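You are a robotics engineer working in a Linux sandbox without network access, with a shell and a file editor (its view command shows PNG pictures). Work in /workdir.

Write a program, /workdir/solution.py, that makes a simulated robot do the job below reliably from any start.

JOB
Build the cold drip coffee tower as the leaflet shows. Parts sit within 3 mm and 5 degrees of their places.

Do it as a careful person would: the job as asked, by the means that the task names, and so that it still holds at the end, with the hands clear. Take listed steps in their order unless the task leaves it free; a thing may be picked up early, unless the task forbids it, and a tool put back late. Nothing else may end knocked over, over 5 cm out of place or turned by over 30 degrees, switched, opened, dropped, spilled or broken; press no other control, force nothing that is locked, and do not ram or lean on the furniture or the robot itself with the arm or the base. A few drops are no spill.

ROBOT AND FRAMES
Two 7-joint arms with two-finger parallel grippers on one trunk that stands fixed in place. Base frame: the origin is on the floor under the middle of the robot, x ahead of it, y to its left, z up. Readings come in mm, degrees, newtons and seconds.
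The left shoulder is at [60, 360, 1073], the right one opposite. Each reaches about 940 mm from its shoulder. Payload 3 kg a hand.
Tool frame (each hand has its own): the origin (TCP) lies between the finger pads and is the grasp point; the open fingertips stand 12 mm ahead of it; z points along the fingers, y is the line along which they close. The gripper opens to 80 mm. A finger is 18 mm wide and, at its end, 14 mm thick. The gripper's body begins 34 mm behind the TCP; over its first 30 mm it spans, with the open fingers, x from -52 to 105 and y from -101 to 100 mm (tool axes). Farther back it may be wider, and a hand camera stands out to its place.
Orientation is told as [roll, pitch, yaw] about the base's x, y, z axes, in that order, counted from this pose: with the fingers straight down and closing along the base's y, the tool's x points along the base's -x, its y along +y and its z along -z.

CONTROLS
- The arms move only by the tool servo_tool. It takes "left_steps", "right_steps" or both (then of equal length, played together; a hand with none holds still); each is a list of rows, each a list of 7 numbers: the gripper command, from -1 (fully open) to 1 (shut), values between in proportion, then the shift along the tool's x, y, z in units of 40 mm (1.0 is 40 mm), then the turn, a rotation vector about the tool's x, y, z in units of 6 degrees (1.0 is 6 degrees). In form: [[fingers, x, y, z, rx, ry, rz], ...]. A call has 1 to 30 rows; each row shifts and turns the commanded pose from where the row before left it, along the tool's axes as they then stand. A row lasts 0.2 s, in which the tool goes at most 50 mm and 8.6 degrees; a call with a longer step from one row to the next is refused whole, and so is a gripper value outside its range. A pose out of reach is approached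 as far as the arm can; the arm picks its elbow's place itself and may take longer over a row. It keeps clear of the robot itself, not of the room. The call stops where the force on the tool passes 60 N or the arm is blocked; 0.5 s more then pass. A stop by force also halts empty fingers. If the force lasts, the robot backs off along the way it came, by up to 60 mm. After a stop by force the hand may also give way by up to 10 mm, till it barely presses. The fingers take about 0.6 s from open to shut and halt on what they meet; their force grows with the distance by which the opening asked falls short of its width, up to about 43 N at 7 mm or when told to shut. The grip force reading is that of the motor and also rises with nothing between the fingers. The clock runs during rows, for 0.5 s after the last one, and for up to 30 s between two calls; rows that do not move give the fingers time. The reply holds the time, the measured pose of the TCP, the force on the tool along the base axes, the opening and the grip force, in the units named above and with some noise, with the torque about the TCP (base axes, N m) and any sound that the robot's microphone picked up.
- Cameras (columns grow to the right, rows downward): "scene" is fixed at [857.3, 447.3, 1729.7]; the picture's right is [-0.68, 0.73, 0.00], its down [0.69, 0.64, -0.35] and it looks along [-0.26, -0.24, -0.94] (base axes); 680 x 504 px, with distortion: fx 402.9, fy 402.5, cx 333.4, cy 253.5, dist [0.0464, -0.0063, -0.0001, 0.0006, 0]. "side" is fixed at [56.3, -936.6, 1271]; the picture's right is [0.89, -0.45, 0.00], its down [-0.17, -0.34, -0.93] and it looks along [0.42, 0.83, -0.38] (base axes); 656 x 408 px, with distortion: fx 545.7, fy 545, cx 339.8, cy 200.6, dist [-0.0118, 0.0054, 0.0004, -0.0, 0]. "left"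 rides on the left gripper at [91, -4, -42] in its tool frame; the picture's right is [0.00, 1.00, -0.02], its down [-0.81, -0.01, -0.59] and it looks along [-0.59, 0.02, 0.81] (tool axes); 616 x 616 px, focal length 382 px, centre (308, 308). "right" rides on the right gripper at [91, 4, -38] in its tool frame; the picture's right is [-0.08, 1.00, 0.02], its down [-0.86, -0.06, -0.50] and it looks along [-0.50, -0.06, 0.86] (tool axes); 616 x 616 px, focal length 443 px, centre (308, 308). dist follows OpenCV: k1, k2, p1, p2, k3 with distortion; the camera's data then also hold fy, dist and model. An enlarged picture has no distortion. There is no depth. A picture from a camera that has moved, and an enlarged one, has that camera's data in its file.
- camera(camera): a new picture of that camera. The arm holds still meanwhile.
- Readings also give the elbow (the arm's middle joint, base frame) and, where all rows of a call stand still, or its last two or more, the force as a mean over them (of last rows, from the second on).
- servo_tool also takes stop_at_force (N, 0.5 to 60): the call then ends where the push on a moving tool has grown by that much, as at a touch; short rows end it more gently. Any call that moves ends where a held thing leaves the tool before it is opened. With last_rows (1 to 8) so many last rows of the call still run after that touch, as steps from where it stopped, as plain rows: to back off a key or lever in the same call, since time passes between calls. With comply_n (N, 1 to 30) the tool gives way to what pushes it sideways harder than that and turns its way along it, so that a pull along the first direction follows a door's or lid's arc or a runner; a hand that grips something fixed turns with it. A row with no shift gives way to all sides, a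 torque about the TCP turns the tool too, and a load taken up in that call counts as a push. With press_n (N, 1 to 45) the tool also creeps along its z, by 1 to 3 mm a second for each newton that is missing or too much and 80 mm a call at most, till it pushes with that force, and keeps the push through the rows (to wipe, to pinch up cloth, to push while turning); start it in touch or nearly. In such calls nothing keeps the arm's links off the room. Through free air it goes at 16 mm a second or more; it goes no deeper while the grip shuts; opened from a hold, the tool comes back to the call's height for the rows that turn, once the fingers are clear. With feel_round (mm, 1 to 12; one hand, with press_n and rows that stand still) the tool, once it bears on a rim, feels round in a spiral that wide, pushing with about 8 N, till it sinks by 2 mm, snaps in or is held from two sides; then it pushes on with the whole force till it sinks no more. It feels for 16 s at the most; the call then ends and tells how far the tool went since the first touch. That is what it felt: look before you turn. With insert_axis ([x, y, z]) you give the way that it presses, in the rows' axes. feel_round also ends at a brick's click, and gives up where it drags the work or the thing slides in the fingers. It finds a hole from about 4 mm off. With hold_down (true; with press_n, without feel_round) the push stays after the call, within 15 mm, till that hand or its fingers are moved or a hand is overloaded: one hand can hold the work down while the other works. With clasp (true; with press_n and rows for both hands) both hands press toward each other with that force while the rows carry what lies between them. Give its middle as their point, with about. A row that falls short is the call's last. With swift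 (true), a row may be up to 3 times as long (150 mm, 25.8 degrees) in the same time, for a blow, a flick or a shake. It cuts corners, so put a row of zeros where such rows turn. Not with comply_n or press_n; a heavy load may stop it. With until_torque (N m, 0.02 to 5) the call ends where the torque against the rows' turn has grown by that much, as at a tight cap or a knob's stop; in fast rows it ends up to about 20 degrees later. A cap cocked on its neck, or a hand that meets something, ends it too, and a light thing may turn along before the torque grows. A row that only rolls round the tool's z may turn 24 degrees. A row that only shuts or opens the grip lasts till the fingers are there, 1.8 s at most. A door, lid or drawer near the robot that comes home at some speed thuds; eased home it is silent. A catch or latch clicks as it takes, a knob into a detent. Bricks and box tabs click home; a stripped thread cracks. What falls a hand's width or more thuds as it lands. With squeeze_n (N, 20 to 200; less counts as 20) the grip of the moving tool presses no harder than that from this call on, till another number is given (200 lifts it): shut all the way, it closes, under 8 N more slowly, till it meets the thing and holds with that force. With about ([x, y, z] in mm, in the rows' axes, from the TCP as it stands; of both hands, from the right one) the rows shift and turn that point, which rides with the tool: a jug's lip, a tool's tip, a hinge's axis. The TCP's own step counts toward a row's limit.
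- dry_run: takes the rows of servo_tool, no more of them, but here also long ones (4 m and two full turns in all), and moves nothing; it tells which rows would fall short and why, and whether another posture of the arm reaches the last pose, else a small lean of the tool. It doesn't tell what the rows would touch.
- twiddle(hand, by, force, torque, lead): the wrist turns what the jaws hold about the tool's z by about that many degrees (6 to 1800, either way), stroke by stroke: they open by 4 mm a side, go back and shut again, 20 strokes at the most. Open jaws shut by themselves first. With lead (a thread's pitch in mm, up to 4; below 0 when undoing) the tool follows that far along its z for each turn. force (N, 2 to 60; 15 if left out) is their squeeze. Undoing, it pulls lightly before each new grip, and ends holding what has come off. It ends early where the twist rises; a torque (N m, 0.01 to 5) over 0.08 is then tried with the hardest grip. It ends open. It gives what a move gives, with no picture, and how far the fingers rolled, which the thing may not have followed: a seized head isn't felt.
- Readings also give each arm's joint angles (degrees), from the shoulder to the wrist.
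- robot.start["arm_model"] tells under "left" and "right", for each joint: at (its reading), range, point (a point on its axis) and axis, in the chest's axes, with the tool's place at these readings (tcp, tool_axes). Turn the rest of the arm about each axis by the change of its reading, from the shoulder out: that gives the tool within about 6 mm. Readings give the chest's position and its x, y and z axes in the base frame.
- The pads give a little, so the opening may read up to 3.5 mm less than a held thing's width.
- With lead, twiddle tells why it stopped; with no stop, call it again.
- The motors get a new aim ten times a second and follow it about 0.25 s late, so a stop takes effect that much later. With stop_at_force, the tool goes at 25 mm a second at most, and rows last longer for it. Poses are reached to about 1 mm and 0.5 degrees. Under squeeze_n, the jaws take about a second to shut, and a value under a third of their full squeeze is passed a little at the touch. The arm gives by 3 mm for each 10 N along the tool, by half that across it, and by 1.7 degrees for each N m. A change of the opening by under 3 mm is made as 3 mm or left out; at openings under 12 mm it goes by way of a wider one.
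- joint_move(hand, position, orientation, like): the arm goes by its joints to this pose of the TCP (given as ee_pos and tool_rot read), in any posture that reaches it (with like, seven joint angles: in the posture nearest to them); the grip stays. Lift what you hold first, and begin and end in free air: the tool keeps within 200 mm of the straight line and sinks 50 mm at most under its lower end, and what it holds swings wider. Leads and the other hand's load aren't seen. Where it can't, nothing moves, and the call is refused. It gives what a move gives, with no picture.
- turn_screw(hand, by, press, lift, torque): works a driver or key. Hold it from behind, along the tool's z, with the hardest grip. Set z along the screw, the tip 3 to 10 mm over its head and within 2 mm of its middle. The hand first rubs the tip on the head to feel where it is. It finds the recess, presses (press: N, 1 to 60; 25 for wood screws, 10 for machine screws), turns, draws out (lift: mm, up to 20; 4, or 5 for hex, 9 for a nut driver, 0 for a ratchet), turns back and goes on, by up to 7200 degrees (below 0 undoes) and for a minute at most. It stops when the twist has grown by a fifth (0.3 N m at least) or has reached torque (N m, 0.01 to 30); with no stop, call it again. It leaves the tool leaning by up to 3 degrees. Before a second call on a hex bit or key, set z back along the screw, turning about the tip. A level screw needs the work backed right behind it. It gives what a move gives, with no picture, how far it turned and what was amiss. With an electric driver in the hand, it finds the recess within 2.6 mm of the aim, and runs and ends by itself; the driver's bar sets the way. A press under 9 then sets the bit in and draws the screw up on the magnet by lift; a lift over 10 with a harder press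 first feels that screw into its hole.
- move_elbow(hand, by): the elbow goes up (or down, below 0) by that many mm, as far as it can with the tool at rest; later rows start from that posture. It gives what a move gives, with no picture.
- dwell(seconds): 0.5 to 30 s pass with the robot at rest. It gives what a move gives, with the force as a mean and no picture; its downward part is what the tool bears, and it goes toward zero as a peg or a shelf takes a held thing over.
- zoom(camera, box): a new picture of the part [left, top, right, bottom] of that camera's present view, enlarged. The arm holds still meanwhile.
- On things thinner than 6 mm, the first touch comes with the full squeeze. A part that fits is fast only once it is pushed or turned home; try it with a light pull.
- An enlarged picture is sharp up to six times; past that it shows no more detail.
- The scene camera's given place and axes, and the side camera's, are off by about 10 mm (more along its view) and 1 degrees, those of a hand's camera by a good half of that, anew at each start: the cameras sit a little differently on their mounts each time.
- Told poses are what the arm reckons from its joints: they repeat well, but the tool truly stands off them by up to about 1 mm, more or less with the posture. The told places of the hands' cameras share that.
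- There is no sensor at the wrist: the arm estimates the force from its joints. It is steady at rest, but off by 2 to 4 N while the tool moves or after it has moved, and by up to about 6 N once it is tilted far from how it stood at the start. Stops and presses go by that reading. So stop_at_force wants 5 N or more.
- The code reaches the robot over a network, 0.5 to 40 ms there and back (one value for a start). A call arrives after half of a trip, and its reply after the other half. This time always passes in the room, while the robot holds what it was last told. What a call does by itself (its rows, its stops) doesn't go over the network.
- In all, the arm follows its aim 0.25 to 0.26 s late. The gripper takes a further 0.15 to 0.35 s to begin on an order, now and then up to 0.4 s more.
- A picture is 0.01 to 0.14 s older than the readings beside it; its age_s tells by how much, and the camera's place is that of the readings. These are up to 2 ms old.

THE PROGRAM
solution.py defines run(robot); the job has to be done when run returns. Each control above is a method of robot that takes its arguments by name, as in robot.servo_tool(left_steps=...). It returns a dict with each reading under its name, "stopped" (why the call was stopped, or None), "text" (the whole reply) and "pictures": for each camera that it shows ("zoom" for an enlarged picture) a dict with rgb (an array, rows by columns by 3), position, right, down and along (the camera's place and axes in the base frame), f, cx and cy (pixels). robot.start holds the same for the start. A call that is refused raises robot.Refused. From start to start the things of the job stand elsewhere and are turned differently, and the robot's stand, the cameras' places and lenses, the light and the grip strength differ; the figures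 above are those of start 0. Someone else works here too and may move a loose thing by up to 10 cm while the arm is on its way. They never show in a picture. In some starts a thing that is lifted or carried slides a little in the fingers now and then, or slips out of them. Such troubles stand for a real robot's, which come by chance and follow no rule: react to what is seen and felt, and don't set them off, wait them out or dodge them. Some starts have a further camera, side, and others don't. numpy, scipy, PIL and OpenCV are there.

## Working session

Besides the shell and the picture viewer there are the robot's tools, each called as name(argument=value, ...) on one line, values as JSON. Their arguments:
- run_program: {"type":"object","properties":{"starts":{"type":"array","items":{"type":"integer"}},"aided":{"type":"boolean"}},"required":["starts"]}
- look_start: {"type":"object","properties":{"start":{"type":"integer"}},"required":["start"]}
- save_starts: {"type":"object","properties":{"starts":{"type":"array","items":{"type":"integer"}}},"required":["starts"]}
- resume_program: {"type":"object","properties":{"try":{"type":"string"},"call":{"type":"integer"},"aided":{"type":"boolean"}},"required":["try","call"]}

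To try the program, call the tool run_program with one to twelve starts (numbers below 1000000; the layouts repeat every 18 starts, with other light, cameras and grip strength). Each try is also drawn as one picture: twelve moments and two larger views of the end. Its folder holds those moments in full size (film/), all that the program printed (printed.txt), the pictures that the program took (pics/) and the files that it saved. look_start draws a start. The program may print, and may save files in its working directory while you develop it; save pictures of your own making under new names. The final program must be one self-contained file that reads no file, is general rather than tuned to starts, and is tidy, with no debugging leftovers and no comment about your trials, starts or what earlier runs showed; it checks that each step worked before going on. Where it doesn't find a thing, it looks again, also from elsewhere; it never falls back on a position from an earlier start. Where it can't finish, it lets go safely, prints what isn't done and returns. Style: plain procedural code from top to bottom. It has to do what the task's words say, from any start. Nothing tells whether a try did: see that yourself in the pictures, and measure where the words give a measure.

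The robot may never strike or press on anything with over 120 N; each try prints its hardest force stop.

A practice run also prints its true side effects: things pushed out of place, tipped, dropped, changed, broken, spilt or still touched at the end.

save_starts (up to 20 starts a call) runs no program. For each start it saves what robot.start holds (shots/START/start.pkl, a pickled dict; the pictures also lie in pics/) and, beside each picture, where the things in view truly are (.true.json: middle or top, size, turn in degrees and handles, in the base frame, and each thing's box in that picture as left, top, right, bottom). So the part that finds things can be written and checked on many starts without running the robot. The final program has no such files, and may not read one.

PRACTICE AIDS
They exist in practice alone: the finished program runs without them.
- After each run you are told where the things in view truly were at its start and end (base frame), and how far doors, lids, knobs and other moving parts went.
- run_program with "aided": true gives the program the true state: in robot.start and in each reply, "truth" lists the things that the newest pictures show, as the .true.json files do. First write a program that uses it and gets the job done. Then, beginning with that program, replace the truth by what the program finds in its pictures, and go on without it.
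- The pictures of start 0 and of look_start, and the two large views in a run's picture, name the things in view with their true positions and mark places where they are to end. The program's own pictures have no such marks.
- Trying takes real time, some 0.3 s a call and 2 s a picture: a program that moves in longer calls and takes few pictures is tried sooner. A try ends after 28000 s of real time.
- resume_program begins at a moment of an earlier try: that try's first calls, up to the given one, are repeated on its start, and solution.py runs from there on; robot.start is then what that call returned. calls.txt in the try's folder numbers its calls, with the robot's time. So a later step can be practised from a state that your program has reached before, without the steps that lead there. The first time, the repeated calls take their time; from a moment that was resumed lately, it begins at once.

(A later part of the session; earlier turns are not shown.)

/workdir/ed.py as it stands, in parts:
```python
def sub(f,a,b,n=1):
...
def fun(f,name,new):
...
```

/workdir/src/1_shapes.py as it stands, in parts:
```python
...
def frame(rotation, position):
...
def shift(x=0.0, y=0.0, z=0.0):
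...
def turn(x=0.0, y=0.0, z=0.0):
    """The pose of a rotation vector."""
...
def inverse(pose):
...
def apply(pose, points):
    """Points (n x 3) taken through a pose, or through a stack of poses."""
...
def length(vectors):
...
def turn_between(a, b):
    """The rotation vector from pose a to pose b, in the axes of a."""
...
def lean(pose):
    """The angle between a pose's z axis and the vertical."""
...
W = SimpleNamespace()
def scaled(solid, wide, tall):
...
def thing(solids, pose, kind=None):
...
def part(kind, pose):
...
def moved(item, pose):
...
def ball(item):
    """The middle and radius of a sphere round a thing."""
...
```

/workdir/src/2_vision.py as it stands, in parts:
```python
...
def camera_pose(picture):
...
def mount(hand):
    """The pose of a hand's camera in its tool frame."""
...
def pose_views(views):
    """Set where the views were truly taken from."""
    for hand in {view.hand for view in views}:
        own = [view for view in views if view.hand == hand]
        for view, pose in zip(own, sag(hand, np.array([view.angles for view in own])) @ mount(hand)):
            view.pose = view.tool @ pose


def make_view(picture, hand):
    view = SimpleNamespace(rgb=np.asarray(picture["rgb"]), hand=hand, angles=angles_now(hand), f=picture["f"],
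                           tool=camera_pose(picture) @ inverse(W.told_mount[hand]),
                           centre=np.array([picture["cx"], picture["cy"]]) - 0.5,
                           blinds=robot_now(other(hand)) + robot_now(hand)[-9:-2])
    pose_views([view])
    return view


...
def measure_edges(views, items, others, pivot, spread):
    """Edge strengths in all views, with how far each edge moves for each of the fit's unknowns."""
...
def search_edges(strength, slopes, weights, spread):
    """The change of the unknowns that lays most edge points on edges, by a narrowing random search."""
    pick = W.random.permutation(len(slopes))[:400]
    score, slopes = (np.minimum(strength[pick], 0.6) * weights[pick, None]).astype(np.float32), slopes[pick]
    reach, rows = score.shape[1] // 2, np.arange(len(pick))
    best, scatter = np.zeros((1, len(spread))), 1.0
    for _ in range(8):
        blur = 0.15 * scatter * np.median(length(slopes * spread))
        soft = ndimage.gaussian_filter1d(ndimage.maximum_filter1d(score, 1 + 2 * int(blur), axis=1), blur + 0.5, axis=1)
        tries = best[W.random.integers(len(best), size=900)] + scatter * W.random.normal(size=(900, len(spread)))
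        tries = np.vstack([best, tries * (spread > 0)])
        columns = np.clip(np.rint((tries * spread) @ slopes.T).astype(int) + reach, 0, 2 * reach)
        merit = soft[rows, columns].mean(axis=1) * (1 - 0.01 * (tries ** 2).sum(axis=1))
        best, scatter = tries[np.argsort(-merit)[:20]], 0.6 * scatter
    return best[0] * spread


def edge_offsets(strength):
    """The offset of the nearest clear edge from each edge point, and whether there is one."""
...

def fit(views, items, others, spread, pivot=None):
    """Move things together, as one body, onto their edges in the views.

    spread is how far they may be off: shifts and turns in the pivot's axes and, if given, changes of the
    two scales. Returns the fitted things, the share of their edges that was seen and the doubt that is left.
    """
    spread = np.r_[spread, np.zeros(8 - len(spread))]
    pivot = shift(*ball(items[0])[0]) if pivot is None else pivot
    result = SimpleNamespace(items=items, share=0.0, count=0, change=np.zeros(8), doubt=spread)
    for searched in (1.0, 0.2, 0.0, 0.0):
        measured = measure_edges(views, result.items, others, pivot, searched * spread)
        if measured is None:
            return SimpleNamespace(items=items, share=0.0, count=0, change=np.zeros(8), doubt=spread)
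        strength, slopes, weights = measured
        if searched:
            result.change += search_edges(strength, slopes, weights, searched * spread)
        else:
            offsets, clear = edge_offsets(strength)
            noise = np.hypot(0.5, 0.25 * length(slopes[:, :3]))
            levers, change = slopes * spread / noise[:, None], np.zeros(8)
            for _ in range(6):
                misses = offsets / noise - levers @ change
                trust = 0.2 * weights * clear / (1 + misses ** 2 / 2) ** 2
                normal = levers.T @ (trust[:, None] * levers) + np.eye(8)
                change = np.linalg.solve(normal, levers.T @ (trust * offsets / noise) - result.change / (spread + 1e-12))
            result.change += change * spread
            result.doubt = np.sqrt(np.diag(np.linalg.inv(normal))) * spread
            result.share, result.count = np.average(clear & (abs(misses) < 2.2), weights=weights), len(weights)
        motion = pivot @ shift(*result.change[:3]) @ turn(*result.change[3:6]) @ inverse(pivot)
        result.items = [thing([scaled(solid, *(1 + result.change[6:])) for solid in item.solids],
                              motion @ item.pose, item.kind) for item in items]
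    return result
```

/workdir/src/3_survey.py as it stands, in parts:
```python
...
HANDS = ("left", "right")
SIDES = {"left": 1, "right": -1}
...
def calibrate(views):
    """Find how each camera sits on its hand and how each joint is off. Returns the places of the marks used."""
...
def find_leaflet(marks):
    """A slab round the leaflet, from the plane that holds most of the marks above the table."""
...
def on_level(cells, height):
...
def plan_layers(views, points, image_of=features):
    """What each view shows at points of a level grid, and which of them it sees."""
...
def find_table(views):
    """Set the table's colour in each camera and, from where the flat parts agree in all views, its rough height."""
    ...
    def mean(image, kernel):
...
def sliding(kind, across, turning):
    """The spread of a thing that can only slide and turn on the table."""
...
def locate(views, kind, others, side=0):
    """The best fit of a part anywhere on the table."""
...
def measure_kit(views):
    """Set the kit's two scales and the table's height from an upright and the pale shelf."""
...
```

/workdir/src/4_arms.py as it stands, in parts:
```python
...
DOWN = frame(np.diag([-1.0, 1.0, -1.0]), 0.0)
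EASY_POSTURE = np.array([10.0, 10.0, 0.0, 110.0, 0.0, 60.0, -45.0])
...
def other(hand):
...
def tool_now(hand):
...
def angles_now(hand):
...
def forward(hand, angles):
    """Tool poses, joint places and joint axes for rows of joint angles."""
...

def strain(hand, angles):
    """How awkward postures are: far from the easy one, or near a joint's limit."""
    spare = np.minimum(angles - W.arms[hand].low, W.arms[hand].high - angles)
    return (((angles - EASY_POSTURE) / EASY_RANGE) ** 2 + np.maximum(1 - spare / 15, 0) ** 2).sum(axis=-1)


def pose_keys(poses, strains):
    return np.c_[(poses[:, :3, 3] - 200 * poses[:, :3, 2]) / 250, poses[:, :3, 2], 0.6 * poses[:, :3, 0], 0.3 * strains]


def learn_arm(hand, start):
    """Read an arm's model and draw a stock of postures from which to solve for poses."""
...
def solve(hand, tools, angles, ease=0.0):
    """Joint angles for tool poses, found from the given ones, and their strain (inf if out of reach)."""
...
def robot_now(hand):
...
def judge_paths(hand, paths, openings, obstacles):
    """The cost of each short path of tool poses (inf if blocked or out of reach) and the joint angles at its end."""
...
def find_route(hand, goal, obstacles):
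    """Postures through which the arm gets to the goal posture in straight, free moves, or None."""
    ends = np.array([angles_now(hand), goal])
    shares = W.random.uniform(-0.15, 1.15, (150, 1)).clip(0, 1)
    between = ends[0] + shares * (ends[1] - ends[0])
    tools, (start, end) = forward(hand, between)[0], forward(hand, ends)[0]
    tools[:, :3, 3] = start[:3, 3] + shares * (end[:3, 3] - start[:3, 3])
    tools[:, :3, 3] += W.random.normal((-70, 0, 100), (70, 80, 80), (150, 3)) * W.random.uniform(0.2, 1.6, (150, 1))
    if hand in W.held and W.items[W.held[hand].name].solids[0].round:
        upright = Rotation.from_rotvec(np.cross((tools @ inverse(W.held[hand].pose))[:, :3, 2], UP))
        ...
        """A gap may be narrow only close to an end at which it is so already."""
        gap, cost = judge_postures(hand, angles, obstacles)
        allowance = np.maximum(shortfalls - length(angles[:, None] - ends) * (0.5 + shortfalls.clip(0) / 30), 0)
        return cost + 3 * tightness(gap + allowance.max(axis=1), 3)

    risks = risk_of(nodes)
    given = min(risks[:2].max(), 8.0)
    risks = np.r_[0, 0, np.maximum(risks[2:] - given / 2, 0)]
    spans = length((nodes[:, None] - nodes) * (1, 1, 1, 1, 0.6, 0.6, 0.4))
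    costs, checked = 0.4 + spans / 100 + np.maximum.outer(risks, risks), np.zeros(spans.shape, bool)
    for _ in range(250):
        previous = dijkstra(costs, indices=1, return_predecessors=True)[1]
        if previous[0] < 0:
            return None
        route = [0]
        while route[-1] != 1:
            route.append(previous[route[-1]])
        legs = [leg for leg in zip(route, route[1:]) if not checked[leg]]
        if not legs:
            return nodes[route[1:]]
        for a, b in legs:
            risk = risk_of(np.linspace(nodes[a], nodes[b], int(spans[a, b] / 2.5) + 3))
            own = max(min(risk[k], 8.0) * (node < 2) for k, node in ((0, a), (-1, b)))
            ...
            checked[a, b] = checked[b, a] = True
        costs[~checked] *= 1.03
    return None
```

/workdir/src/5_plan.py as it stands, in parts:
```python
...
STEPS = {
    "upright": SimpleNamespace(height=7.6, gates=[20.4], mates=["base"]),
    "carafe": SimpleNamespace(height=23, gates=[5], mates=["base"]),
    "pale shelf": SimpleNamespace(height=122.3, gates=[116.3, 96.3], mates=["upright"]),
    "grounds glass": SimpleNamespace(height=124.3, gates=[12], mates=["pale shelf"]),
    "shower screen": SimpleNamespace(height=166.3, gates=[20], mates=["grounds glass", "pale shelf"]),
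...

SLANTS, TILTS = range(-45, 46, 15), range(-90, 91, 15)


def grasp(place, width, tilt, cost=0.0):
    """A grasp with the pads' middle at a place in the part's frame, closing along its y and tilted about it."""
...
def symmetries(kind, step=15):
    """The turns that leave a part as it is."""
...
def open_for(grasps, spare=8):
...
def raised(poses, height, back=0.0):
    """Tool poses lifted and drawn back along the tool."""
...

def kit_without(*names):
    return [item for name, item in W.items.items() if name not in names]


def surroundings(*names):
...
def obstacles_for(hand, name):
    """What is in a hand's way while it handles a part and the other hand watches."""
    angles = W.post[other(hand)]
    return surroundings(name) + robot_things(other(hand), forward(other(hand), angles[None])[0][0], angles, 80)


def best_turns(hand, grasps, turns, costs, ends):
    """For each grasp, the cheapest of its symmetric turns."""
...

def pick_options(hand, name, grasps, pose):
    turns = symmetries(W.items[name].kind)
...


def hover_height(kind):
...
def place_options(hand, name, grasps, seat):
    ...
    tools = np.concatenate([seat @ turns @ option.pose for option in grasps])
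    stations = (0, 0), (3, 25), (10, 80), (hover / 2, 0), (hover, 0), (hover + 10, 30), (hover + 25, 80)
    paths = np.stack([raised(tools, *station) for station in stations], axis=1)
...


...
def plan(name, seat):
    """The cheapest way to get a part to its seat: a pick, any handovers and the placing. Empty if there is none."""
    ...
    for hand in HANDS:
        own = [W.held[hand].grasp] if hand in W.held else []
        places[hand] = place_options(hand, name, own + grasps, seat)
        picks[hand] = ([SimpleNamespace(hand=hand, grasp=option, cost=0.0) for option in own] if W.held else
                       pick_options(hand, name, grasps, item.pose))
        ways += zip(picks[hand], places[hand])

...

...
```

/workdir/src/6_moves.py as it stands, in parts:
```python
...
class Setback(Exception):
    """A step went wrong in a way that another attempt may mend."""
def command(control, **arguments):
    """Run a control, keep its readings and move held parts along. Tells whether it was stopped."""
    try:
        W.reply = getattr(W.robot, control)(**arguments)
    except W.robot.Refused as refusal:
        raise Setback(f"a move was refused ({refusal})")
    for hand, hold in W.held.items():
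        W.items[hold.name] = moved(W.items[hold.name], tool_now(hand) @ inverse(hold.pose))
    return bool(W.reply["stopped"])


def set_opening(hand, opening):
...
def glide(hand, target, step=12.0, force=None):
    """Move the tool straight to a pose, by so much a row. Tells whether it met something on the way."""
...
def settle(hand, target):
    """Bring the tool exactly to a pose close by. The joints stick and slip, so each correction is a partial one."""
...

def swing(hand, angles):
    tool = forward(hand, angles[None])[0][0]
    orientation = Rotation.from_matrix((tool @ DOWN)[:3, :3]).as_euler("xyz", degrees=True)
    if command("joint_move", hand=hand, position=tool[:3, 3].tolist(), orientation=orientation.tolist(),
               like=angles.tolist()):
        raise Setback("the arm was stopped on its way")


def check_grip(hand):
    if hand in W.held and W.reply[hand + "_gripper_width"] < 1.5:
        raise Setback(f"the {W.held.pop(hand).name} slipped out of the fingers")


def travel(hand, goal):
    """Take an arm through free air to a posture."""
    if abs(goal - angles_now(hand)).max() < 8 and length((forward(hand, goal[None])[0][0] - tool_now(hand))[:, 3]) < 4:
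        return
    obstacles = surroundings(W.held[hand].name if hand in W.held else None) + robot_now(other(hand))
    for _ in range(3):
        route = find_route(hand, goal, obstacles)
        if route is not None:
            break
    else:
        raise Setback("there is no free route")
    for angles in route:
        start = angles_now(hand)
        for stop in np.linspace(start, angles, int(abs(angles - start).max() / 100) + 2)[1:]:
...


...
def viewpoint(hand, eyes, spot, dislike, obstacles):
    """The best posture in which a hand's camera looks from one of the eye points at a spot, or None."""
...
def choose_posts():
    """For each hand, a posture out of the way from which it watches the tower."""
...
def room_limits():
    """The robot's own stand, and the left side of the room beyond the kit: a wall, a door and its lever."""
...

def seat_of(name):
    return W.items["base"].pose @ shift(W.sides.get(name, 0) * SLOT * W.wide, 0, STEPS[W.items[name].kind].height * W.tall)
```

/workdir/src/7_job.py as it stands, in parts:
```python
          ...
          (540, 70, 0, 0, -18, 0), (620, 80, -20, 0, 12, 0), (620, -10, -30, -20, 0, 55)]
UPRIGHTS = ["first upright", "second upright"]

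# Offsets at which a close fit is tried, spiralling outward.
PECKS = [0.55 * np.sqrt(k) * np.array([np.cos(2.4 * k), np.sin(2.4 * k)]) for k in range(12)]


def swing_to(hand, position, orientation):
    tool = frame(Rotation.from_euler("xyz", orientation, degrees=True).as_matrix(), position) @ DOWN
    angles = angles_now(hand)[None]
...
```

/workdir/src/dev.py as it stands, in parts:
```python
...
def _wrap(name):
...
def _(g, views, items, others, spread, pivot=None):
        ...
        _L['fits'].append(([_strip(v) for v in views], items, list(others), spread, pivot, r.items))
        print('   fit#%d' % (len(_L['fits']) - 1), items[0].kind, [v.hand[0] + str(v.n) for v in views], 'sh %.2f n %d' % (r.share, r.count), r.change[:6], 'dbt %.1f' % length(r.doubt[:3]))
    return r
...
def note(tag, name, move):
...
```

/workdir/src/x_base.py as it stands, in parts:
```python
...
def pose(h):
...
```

```bash
cd /workdir && cat > e.py <<'E'
from ed import *
import re
for f in ('2_vision.py','3_survey.py'): sub(f,'view.hand','view.camera',0)
sub('/workdir/off.py','view.hand','view.camera',0); sub('dev.py','v.hand[0]','v.camera[0]')
fun('2_vision.py','make_view','''
def make_view(picture, camera):
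    """A picture with where it was taken from and the parts of the robot that may hide things in it."""
    view = SimpleNamespace(rgb=np.asarray(picture["rgb"]), camera=camera, f=picture["f"],
                           centre=np.array([picture["cx"], picture["cy"]]) - 0.5)
    if camera in HANDS:
        view.angles, view.tool = angles_now(camera), camera_pose(picture) @ inverse(W.told_mount[camera])
        view.blinds = robot_now(other(camera)) + robot_now(camera)[-9:-2]
        pose_views([view])
    else:
        view.pose, view.blinds = W.scene, robot_now("left") + robot_now("right")
    return view
''')
fun('2_vision.py','fit','''
def fit(views, items, others, spread, pivot=None):
    """Move things together, as one body, onto their edges in the views.

    spread is how far they may be off: shifts and turns in the pivot's axes and, if given, changes of the two
    scales. Returns the fitted things, the change, the share of their edges that was seen, and the normal
    equations that these edges set for the change.
    """
    spread = np.r_[spread, np.zeros(8 - len(spread))] + 1e-9
    pivot = shift(*ball(items[0])[0]) if pivot is None else pivot
    result = SimpleNamespace(items=items, share=0.0, count=0, change=np.zeros(8))
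    for searched in (1.0, 0.2, 0.0, 0.0):
        measured = measure_edges(views, result.items, others, pivot, searched * spread)
        if measured is None:
            return SimpleNamespace(items=items, share=0.0, count=0, change=np.zeros(8))
        strength, slopes, weights = measured
        if searched:
            result.change += search_edges(strength, slopes, weights, searched * spread)
        else:
            offsets, clear = edge_offsets(strength)
            noise = np.hypot(0.5, 0.25 * length(slopes[:, :3]))
            slopes, wanted = slopes / noise[:, None], (offsets + slopes @ result.change) / noise
            for _ in range(6):
                misses = wanted - slopes @ result.change
                trust = 0.2 * weights * clear / (1 + misses ** 2 / 2) ** 2
                result.normal, result.pull = slopes.T @ (trust[:, None] * slopes), slopes.T @ (trust * wanted)
                result.change = np.linalg.solve(result.normal + np.diag(spread ** -2.0), result.pull)
            result.share, result.count = np.average(clear & (abs(misses) < 2.2), weights=weights), len(weights)
        result.items = [thing([scaled(solid, *(1 + result.change[6:])) for solid in item.solids],
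                              motion_of(result.change, pivot) @ item.pose, item.kind) for item in items]
    return result


def best_fit(views, items, others, spread, pivot=None):
    """A fit within the usual spread or, where that leaves edges unseen, a clearly better one from farther off."""
    best = fit(views, items, others, spread, pivot)
    for widening in (3, 7):
        if best.share < 0.6:
            far = fit(views, items, others, np.where(np.array(spread) > 1.5, widening, 1) * spread, pivot)
            far = fit(views, far.items, others, spread, pivot)
            best = far if far.share > best.share + 0.1 and far.count > 0.6 * best.count else best
    return best
''')
sub('2_vision.py','def fit(views','''def motion_of(change, pivot):
    return pivot @ shift(*change[:3]) @ turn(*change[3:6]) @ inverse(pivot)


def fit(views''')
sub('2_vision.py','tries * (spread > 0)','tries * (spread > 1e-6)')
fun('6_moves.py','travel','''
def travel(hand, goal):
    """Take an arm through free air to a posture."""
    obstacles = surroundings(*(hold.name for hold in W.held.values() if hold.hand == hand)) + robot_now(other(hand))
    for _ in range(5):
        if abs(goal - angles_now(hand)).max() < 12 and length((tool_at(hand, goal) - tool_now(hand))[:, 3]) < 4:
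            return
        for angles in find_route(hand, goal, obstacles):
            if not swing(hand, angles):
                break
            check_grip(hand)
    raise Setback("there is no free route")
''')
fun('6_moves.py','swing','''
def swing(hand, angles):
    """Move an arm by its joints to a posture. Tells whether the robot took the order."""
    tool = tool_at(hand, angles)
    orientation = Rotation.from_matrix((tool @ DOWN)[:3, :3]).as_euler("xyz", degrees=True)
    try:
        if command("joint_move", hand=hand, position=tool[:3, 3].tolist(), orientation=orientation.tolist(),
                   like=angles.tolist()):
            raise Setback("the arm was stopped on its way")
    except W.robot.Refused:
        return False
    return True
''')
sub('6_moves.py','''    try:
        W.reply = getattr(W.robot, control)(**arguments)
    except W.robot.Refused as refusal:
        raise Setback(f"a move was refused ({refusal})")
''','''    W.reply = getattr(W.robot, control)(**arguments)
''')
fun('6_moves.py','look','''
def look(camera, spot=None, radius=None):
    """A view from a camera: all that it sees, or enlarged to a sphere round a spot."""
    lens, whole = W.lens[camera], spot is None
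    size = np.array(lens["rgb"].shape[1::-1])
    if not whole:
        local = apply(inverse(tool_now(camera) @ mount(camera) if camera in HANDS else W.scene), [spot])[0]
        local[2] = max(local[2], 1)
        half = max(lens["f"] * radius * length(local) / local[2] ** 2, size[0] / 12)
        middle = np.clip(lens["f"] * local[:2] / local[2] + (lens["cx"], lens["cy"]), half, size - half)
        whole = half > 0.45 * size.min()
    if whole and camera in HANDS:
        return make_view(W.robot.camera(camera=camera)["pictures"][camera], camera)
    corners = np.r_[0, 0, size] if whole else np.r_[middle - half, middle + half].astype(int)
    return make_view(W.robot.zoom(camera=camera, box=corners.tolist())["pictures"]["zoom"], camera)
''')
sub('4_arms.py','def strain(','''def tool_at(hand, angles):
    return forward(hand, angles[None])[0][0]


def strain(''')
sub('4_arms.py','in straight, free moves, or None."""','in straight, free moves. Empty if none is found."""')
sub('4_arms.py','''        if previous[0] < 0:
            return None
''','''        if previous[0] < 0:
            break
''')
sub('4_arms.py','''            return nodes[route[1:]]
''','''            return [stop for a, b in zip(route, route[1:])
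                    for stop in np.linspace(nodes[a], nodes[b], int(spans[a, b] / 60) + 2)[1:]]
''')
sub('4_arms.py','''        costs[~checked] *= 1.03
    return None''','''        costs[~checked] *= 1.03
    return []''')
sub('5_plan.py','forward(other(hand), angles[None])[0][0]','tool_at(other(hand), angles)')
fun('5_plan.py','pick_options','''
def pick_options(hand, name, grasps, places):
    """For each grasp, the best way to take a part with it, on the way to the posture in which it is placed."""
    item = W.items[name]
    turns = symmetries(item.kind)
    tools = np.concatenate([item.pose @ turns @ option.pose for option in grasps])
    paths = np.stack([tools, raised(tools, 50), raised(tools, *NEAR), raised(tools, 45, 35)], axis=1)
    costs, ends = judge_paths(hand, paths, np.repeat(open_for(grasps), len(turns)), obstacles_for(hand, name))
    onward = np.repeat([move.angles if np.isfinite(move.cost) else EASY_POSTURE for move in places], len(turns), axis=0)
    return best_turns(hand, grasps, turns, costs + (span(ends, onward) / 120) ** 2, ends)
''')
sub('5_plan.py','pick_options(hand, name, grasps, item.pose))','pick_options(hand, name, grasps, places[hand]))')
sub('5_plan.py','own = [W.held[hand].grasp] if hand in W.held else []','own = [W.held[hand]] if hand in W.held else []')
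sub('5_plan.py','''

SLANTS, TILTS =''','''
UPRIGHTS = ["first upright", "second upright"]
ORDER = UPRIGHTS + list(STEPS)[1:]

# How far the tool is lifted and drawn back just before a grasp, and after letting go.
NEAR, AWAY = (18, 8), (10, 80)

SLANTS, TILTS =''')
sub('5_plan.py','(3, 25), (10, 80), (hover / 2','(3, 25), AWAY, (hover / 2')
sub('4_arms.py','spans = length((nodes[:, None] - nodes) * (1, 1, 1, 1, 0.6, 0.6, 0.4))','spans = span(nodes[:, None], nodes)')
sub('4_arms.py','def pose_keys(','''def span(first, second):
    """How far postures are apart."""
    return length((first - second) * (1, 1, 1, 1, 0.6, 0.6, 0.4))


def pose_keys(''')
s=open('src/6_moves.py').read();i=s.index('def seat_of');t=s[i:];open('src/6_moves.py','w').write(s[:i])
sub('5_plan.py','def kit_without(',t+'def kit_without(')
open('src/5_plan.py','a').write('''def cost_in_turn(name, pose):
    """What it will cost to install a part from a pose, once the parts before it are in place."""
    items, held = W.items, W.held
    W.items = {**items, **{key: moved(items[key], seat_of(key)) for key in ORDER[:ORDER.index(name)]}}
    W.items[name], W.held = moved(items[name], pose), {}
    cost = plan(name, seat_of(name))[1]
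    W.items, W.held = items, held
    return cost


def order_uprights():
    """Name the uprights, and give them their slots, in the order that is easiest."""
    lying, choices = [W.items[name] for name in UPRIGHTS], []
    for pair, side in itertools.product((lying, lying[::-1]), (-1, 1)):
        W.items.update(zip(UPRIGHTS, pair))
        W.sides = dict(zip(UPRIGHTS, (side, -side)))
        choices.append((sum(min(cost_in_turn(name, W.items[name].pose), 30) for name in UPRIGHTS), pair, W.sides))
    _, pair, W.sides = min(choices, key=lambda choice: choice[0])
    W.items.update(zip(UPRIGHTS, pair))


''')
E
python3 e.py; git init -q . 2>/dev/null; cp -r src /tmp/src_a; rm src/7_job.py
cat > src/7_sight.py <<'E'
# ---------------------------------------------------------------------------------------------
# Keeping track of where things are
# ---------------------------------------------------------------------------------------------

# The left hand's survey poses, which the right hand mirrors: x, y, height, roll, pitch and yaw.
SURVEY = [(540, 300, 0, 0, 5, 15), (690, 300, -20, 5, 14, 0), (670, 280, -30, 15, 0, -65),
          (540, 70, 0, 0, -18, 0), (620, 80, -20, 0, 12, 0), (620, -10, -30, -20, 0, 55)]

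# How far a part may have moved in the fingers, and the share of its edges from which a thing counts as seen.
PLAY = [1.6, 0.5, 1.6, 0.8, 2.5, 0.8]
SEEN = 0.35


def swing_to(hand, position, orientation):
    tool = frame(Rotation.from_euler("xyz", orientation, degrees=True).as_matrix(), position) @ DOWN
    angles = angles_now(hand)[None]
    for _ in range(2):
        angles = solve(hand, tool[None], angles, ease=0.3)[0]
    swing(hand, angles[0])


def aim_scene_camera():
    """Find the table's colour in the scene camera, and that camera's true pose from the parts that it shows."""
    parts = kit_without()
    middles = np.array([ball(item)[0] for item in parts])
    view = look("scene")
    table = W.random.dirichlet(np.full(len(parts), 0.2), (60, 60)) @ middles
    colours, seen = plan_layers([view], on_level(table[..., :2], W.table), lambda view: view.rgb)
    W.white["scene"] = np.median(colours[seen > 0], axis=0)
    pivot = shift(*middles.mean(axis=0))
    for spread in ([14, 14, 12, 0.3, 0.3, 0.8], [3, 3, 8, 0.8, 0.8, 0.3]):
        seen = max((fit([view], parts, [], spread, pivot) for _ in range(2)), key=lambda result: result.share)
        W.scene = view.pose = inverse(motion_of(seen.change, pivot)) @ view.pose
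    return view


def survey():
    """Look over the table with both hands, and find the kit and what stands round it."""
    height, views = np.mean([tool_now(hand)[2, 3] for hand in HANDS]) + 90, []
    swing_to("right", (400, -360, height), (0, 0, 0))
    for hand, side in SIDES.items():
        set_opening(hand, 54)
        for x, y, z, roll, pitch, yaw in SURVEY:
            swing_to(hand, (x, 80 + side * y, height + z), (side * roll, pitch, side * yaw))
            command("dwell", seconds=0.6)
            views.append(look(hand))
        swing_to(hand, (400, side * 360, height), (0, 0, 0))
    marks = calibrate(views)
    find_table(views)
    measure_kit(views)
    W.fixtures = [find_leaflet(marks)]
    for name in ["base", *UPRIGHTS, "pale shelf", "dark shelf", "valve holder", "tank lid", "grounds glass",
                 "water tank", "carafe", "shower screen"]:
        kind, side = ("upright", 90) if name in UPRIGHTS else (name, 0)
        W.items[name] = locate(views, kind, kit_without(), side).items[0]
    W.items["drip valve"] = part("drip valve", W.items["valve holder"].pose @ shift(z=4 * W.tall))
    W.fixtures += room_limits()
    W.room = SimpleNamespace(corner=np.zeros(3), cell=1000, spare=np.full((2, 2, 2), 200.0))
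    choose_posts()
    for hand in HANDS:
        travel(hand, W.post[hand])
    views.append(aim_scene_camera())


def misfit(name, pose):
    """How far a part's middle is from where it would be in a pose, and by what angle it is turned from it."""
    item = W.items[name]
    angle = lean(inverse(pose) @ item.pose) if item.solids[0].round else length(turn_between(pose, item.pose))
    return length(ball(item)[0] - ball(moved(item, pose))[0]), angle


def over_seat(name):
    return W.items[name].pose[2, 3] - seat_of(name)[2, 3]


def correct(names, motion):
    """Move what is believed of things."""
    W.items.update({name: moved(W.items[name], motion @ W.items[name].pose) for name in names})
    for hand, hold in W.held.items():
        hold.pose = inverse(W.items[hold.name].pose) @ tool_now(hand)


def refit(views, name, spread, pivot=None, beyond=0.0):
    """Set a part where the views show it, if that is beyond so much from where it was. Tells whether they do."""
    seen = best_fit(views, [W.items[name]], kit_without(name), spread, pivot)
    if seen.share > SEEN and max(misfit(name, seen.items[0].pose)) >= beyond:
        correct([name], seen.items[0].pose @ inverse(W.items[name].pose))
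    return seen.share > SEEN


def sight_joint(name, hand):
    """Measure a part against the tower with all three cameras.

    Each camera is a little off, so a view is trusted mainly for how the two lie to each other in it.
    """
    item, step = W.items[name], STEPS[W.items[name].kind]
    gate = seat_of(name) @ shift(z=step.gates[-1] * W.tall * (over_seat(name) > 8))
    middle, across = ball(item)[0], max(max(solid.a, solid.b) for solid in item.solids)
    spot, radius = (middle + gate[:3, 3]) / 2, length(middle - gate[:3, 3]) / 2 + max(across, 35) + 30
    views = [look(camera, spot, radius) for camera in (hand, other(hand), "scene")]
    pivot, play = (tool_now(hand), PLAY) if hand in W.held else (shift(*middle), [2.5] * 6)
    refit(views[:1], name, play, pivot, beyond=4)
    mates = [key for key in W.built if W.items[key].kind in step.mates and key != name]
    normal, pull = np.diag(np.r_[2, 2, 1.5, 0.01, 0.01, 1, play, [0.7] * 3, [2.5] * 6] ** -2.0), np.zeros(21)
    for body, (label, names, centre, tilt) in enumerate((("tower", mates, gate, 0), (name, [name], pivot, 1.5))):
        fits = [fit([view], [W.items[key] for key in names], kit_without(*names), [2.2] * 3 + [tilt, tilt, 1], centre)
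                for view in views]
        if not any(seen.share > SEEN and seen.count > 15 for seen in fits):
            raise Setback(f"the {label} is not where it should be")
        for number, seen in enumerate(fits):
            if seen.share > SEEN and seen.count > 15:
                mix = np.eye(6, 21, 6 * body)
                mix[:3, 12 + 3 * number:15 + 3 * number] = centre[:3, :3].T
                soften = mix.T @ np.linalg.inv(np.eye(6) + seen.normal[:6, :6] * (0.2 / seen.share) ** 2)
                normal, pull = normal + soften @ seen.normal[:6, :6] @ mix, pull + soften @ seen.pull[:6]
    change = np.linalg.solve(normal, pull)
    correct([key for key in W.built if key != name], motion_of(change[:6], gate))
    correct([name], motion_of(change[6:12], pivot))


def look_at(spot):
    """A view of a spot on the table from somewhere above it, by an empty hand. None if no hand gets there."""
    hand = max((hand for hand in HANDS if hand not in W.held), key=lambda hand: SIDES[hand] * (spot[1] - 50))
    travel(other(hand), W.post[other(hand)])
    eyes = spot + W.random.uniform((-260, -180, 300), (0, 180, 420)) + W.random.normal(0, 40, (200, 3))
    angles = viewpoint(hand, eyes, spot, lambda places: 0, obstacles_for(hand, None))
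    if angles is not None:
        travel(hand, angles)
        command("dwell", seconds=0.5)
    return look(hand)


def search(name):
    """Look for a part round where it was last, and then all over the table, until it is clearly seen."""
    item, views = W.items[name], []
    spots = [ball(item)[0][:2]] * 3 + list(itertools.product((600, 800), (-250, -20, 210, 440)))
    for hand in HANDS:
        travel(hand, W.post[hand])
    views.append(look("scene"))
    for spot in spots:
        views.append(look_at(np.r_[spot, W.table]))
        fits = [locate(views, item.kind, kit_without(name), side) for side in (0, 90, 180)]
        fits.append(best_fit(views, [item], kit_without(name), [4] * 6))
        found = max(fits, key=lambda result: result.share * min(result.count, 60)).items[0]
        views.append(look_at(ball(found)[0]))
        seen = best_fit(views[-2:], [found], kit_without(name), [2, 2, 1, 1, 1, 2])
        if seen.share > 0.5 and seen.count > 40:
            return correct(W.built if name == "base" else [name], seen.items[0].pose @ inverse(item.pose))
    raise Setback(f"the {name} is nowhere to be seen")


E
cat > src/8_job.py <<'E'
# ---------------------------------------------------------------------------------------------
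# The job
# ---------------------------------------------------------------------------------------------

# Offsets at which a close fit is tried, spiralling outward.
PECKS = [0.6 * np.sqrt(k) * np.array([np.cos(2.4 * k), np.sin(2.4 * k)]) for k in range(14)]
PATIENCE = 12


def grip(name, move):
    """Close on a part, and tell from the opening whether it is held."""
    set_opening(move.hand, 0)
    if not -4.5 < W.reply[move.hand + "_gripper_width"] - move.grasp.width < 3.5:
        set_opening(move.hand, open_for([move.grasp])[0])
        return False
    W.held[move.hand] = SimpleNamespace(**vars(move.grasp), name=name, hand=move.hand)
    return True


def let_go(hand, lift, back):
    set_opening(hand, open_for([W.held.pop(hand)], 5)[0])
    glide(hand, raised(tool_now(hand), lift, back), 6)


def pick(name, move):
    """Take a part from the table, looking at it twice on the way in."""
    hand, item = move.hand, W.items[name]
    spread = [2, 2, 0.6, *[1.0 * (item.kind == "drip valve")] * 2, 2 * (lean(item.pose) > 45 or not item.solids[0].round)]
    set_opening(hand, open_for([move.grasp])[0])
    travel(hand, move.angles)
    command("dwell", seconds=0.5)
    start = tool_now(hand)
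    for station, step in ((NEAR, 5), ((0, 0), 2)):
        seen = refit([look(hand, ball(item)[0], ball(item)[1] + 30)], name, spread)
        target = raised(W.items[name].pose @ move.turn @ move.grasp.pose, *station)
        if not seen or misfit(name, item.pose)[0] > 10 or glide(hand, target, step, force=6):
            glide(hand, start, 6)
            raise Setback(f"the {name} is not where it was")
    held = grip(name, move)
    glide(hand, raised(tool_now(hand), 50), 4)
    if not held:
        raise Setback(f"the fingers missed the {name}")
    check_grip(hand)


def hand_over(name, move):
    taker, giver = move.hand, other(move.hand)
    travel(giver, move.offer)
    command("dwell", seconds=0.5)
    sight_held(giver)
    set_opening(taker, open_for([move.grasp], 12)[0])
    travel(taker, move.angles)
    command("dwell", seconds=0.5)
    check_grip(giver)
    refit([look(taker)], name, [2, 2, 2, 0.5, 0.5, 0.5], tool_now(taker))
    target = W.items[name].pose @ move.turn @ move.grasp.pose
    glide(taker, raised(target, 0, 35), 5, force=7)
    if glide(taker, target, 3, force=7) or not grip(name, move):
        glide(taker, raised(target, 0, 60))
        raise Setback(f"the other hand missed the {name}")
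    let_go(giver, 0, 60)
    travel(giver, W.post[giver])
    check_grip(taker)


def sight_held(hand):
    """Measure how a part sits in the fingers. Where it has slid far, the way ahead has to be planned anew."""
    check_grip(hand)
    name = W.held[hand].name
    before = W.items[name].pose
    refit([look(hand)], name, PLAY, tool_now(hand))
    if max(misfit(name, before)) > 6:
        raise Setback(f"the {name} has slid in the fingers")


def line_up(name, move, offset):
    """Bring a held part to an offset from its seat, looking and correcting until it is there."""
    for _ in range(4):
        check_grip(move.hand)
        sight_joint(name, move.hand)
        goal = seat_of(name) @ shift(*offset) @ move.turn
        if max(misfit(name, tool_now(move.hand) @ inverse(move.grasp.pose))) > 7:
            raise Setback(f"the {name} has slid in the fingers")
        if max(misfit(name, goal)) < 3:
            return settle(move.hand, goal @ W.held[move.hand].pose)
        glide(move.hand, goal @ W.held[move.hand].pose, 5, force=8)
    raise Setback(f"the {name} does not come over its seat")


def enter(name, move, gate):
    """Ease a held part into a close fit. Where it lands on the rim, lift it and try a little to the side."""
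    hand = move.hand
    for x, y in PECKS:
        line_up(name, move, (x, y, gate + 3))
        above = tool_now(hand)
        if not glide(hand, raised(above, -12), 0.5, force=7) or over_seat(name) < max(gate - 7, 2):
            return
        glide(hand, above, 3)
    raise Setback(f"the {name} does not go into its seat")


def insert(name, move):
    """Lower a held part through its close fits until the seat bears it, and see that it is there."""
    hand = move.hand
    for gate in STEPS[W.items[name].kind].gates:
        enter(name, move, gate * W.tall)
    for _ in range(3):
        seated = raised(tool_now(hand), -over_seat(name))
        if over_seat(name) < 4 or not glide(hand, raised(seated, 3), 3, force=7):
            glide(hand, raised(seated, -8), 0.5, force=5)
        sight_joint(name, hand)
        note("before release", name, move)
        if over_seat(name) < 2.5:
            return
        settle(hand, shift(z=over_seat(name) + 1.5) @ seat_of(name) @ move.turn @ W.held[hand].pose)
    raise Setback(f"the {name} sticks above its seat")


def place(name, move):
    hand = move.hand
    travel(hand, move.angles)
    command("dwell", seconds=0.5)
    start = tool_now(hand)
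    try:
        insert(name, move)
    except Setback:
        if hand in W.held:
            glide(hand, raised(tool_now(hand), max(hover_height(W.items[name].kind) - over_seat(name), 0)), 4, force=12)
        glide(hand, start, 5, force=12)
        raise
    let_go(hand, *AWAY)
    sight_joint(name, hand)
    note("after release", name, move)
    distance, angle = misfit(name, seat_of(name) @ move.turn)
    if distance > 4 or angle > 5:
        raise Setback(f"the {name} sits askew")
    W.items[name] = moved(W.items[name], seat_of(name))
    W.built.append(name)


def install(name):
    way, _ = plan(name, seat_of(name))
    if not way:
        raise Setback(f"no free way was found for the {name}")
    travel(other(way[0].hand), W.post[other(way[0].hand)])
    if not W.held:
        pick(name, way[0])
    for move in way[1:-1]:
        hand_over(name, move)
    place(name, way[-1])


def take_stock(name):
    """After a setback, see where the tower and the part at hand now are."""
    for hand in HANDS:
        travel(hand, W.post[hand])
    base = W.items["base"]
    seen = best_fit([look(camera, ball(base)[0], 160) for camera in (*HANDS, "scene")], [base], kit_without("base"),
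                    sliding("base", 3, 2))
    if seen.share > SEEN:
        correct(W.built, seen.items[0].pose @ inverse(base.pose))
    else:
        search("base")
    if not W.held:
        search(name)


def build():
    """Install the parts in the leaflet's order, taking stock and trying again after each setback."""
    setbacks, unsure = 0, False
    for name in ORDER:
        while name not in W.built:
            try:
                if unsure:
                    take_stock(name)
                unsure = False
                install(name)
            except Setback as setback:
                print("Setback:", setback)
                setbacks, unsure = setbacks + 1, True
                if setbacks > PATIENCE:
                    raise


def begin(robot):
    vars(W).clear()
    W.robot, W.reply, W.random, W.lens = robot, robot.start, np.random.default_rng(0), robot.start["pictures"]
    W.arms, W.items, W.held, W.post, W.told_mount, W.built = {}, {}, {}, {}, {}, ["base"]
    W.grip, W.trim = {hand: -1.0 for hand in HANDS}, {hand: np.zeros(13) for hand in HANDS}
    W.scene = camera_pose(W.lens["scene"])
    for hand in HANDS:
        learn_arm(hand, robot.start)
        W.told_mount[hand] = inverse(tool_now(hand)) @ camera_pose(W.lens[hand])


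def run(robot):
    begin(robot)
    try:
        survey()
        order_uprights()
        build()
    except Setback as setback:
        print("Not done:", setback)
    for hand in HANDS:
        travel(hand, W.post[hand])
E
cat >> src/dev.py <<'E'
PATIENCE = 3
@_wrap('sight_joint')
def _(g, name, hand):
    a = (inverse(seat_of(name)) @ W.items[name].pose)[:3, 3]; g(name, hand); b = inverse(seat_of(name)) @ W.items[name].pose
    print('   joint', a, '->', b[:3, 3], 'lean %.1f' % lean(b))
E
sed -i 's/\[-4:\])$/[-5:])/' src/dev.py; ./build.sh; export OMP_NUM_THREADS=1; (python3 t1.py 0 1 2 3 5 6 > /tmp/a.txt & python3 t1.py 8 10 11 12 14 15 16 > /tmp/b.txt; wait; cat /tmp/a.txt /tmp/b.txt)
```

```text
1753 solution.py
0 12 pts 2087 table 687.3 690.2 / 691 wide 0.915/0.924 tall 0.933/0.935 t 2.8 11.0
    leaf w 438 top 287; ba 0.3; up 0.9; up 0.5; pa 0.6; da 0.1; va 0.2; ta 0.3; gr 0.8; wa 0.6; ca 0.4; sh 0.9 t 17.1
1 12 pts 2142 table 636.3 639.0 / 639 wide 0.896/0.900 tall 0.908/0.909 t 2.9 10.2
    leaf w 390 top 261; ba 0.5; up 0.2; up 0.3; pa 0.2; da 0.9; va 0.5; ta 0.4; gr 0.3; wa 0.5; ca 0.9; sh 0.3 t 16.7
2 12 pts 2981 table 760.8 763.2 / 763 wide 1.113/1.118 tall 0.978/0.983 t 3.0 10.8
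    leaf w 460 top 300; ba 0.3; up 0.7; up 0.7; pa 0.8; da 1.0; va 0.5; ta 0.4; gr 0.4; wa 0.9; ca 1.7; sh 0.4 t 18.4
3 12 pts 2488 table 752.2 752.9 / 753 wide 1.056/1.065 tall 1.112/1.117 t 2.9 11.6
    leaf w 476 top 313; ba 0.9; up 0.4; up 0.6; pa 0.5; da 0.8; va 0.4; ta 0.5; gr 0.6; wa 0.5; ca 1.8; sh 4.9 t 19.7
5 12 pts 2280 table 754.5 754.7 / 754 wide 1.100/1.106 tall 1.152/1.156 t 3.4 13.9
    leaf w 472 top 316; ba 0.4; up 0.4; up 0.5; pa 0.6; da 0.8; va 1.4; ta 0.5; gr 0.4; wa 0.2; ca 0.6; sh 0.7 t 23.2
6 12 pts 2358 table 836.4 836.5 / 837 wide 1.011/1.012 tall 1.039/1.039 t 3.2 13.6
    leaf w 491 top 278; ba 0.1; up 0.5; up 1.0; pa 0.1; da 0.7; va 1.0; ta 0.8; gr 0.8; wa 1.0; ca 0.8; sh 0.3 t 22.0
8 12 pts 2702 table 802.2 803.3 / 804 wide 1.063/1.065 tall 1.001/1.004 t 3.5 10.5
    leaf w 434 top 287; ba 1.3; up 1.0; up 0.8; pa 0.9; da 0.7; va 0.6; ta 1.2; gr 0.4; wa 0.5; ca 2.5; sh 0.8 t 18.1
10 12 pts 2185 table 703.2 705.7 / 707 wide 0.894/0.894 tall 0.979/0.987 t 2.3 10.7
    leaf w 423 top 255; ba 0.8; up 0.4; up 0.7; pa 0.6; da 1.2; va 0.7; ta 1.2; gr 1.2; wa 0.5; ca 2.0; sh 4.5 t 17.3
11 12 pts 2696 table 771.3 774.5 / 774 wide 0.897/0.900 tall 0.911/0.913 t 2.8 10.6
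    leaf w 448 top 266; ba 0.4; up 0.2; up 0.1; pa 0.8; da 0.2; va 0.3; ta 0.4; gr 0.9; wa 0.8; ca 1.6; sh 0.7 t 17.6
12 12 pts 1640 table 715.0 718.9 / 719 wide 0.875/0.882 tall 0.871/0.874 t 2.7 10.8
    leaf w 425 top 289; ba 0.9; up 0.5; up 0.8; pa 1.4; da 0.7; va 1.4; ta 0.5; gr 0.7; wa 1.0; ca 2.4; sh 1.2 t 17.5
14 12 pts 2759 table 713.9 717.4 / 718 wide 0.939/0.941 tall 0.883/0.887 t 3.7 12.8
    leaf w 427 top 284; ba 0.7; up 0.8; up 1.0; pa 0.5; da 0.7; va 1.2; ta 0.5; gr 0.6; wa 0.5; ca 0.8; sh 0.8 t 21.5
15 12 pts 2427 table 790.5 792.6 / 791 wide 0.994/1.000 tall 1.032/1.039 t 3.2 13.1
    leaf w 452 top 274; ba 0.6; up 0.5; up 0.4; pa 0.9; da 0.6; va 1.0; ta 1.2; gr 0.3; wa 1.0; ca 0.4; sh 0.6 t 22.9
16 12 pts 1950 table 837.2 839.8 / 840 wide 0.986/0.994 tall 1.132/1.134 t 3.0 13.5
    leaf w 491 top 287; ba 0.3; up 0.2; up 0.3; pa 0.5; da 0.9; va 0.4; ta 0.8; gr 0.4; wa 0.5; ca 1.3; sh 1.4 t 21.8
```

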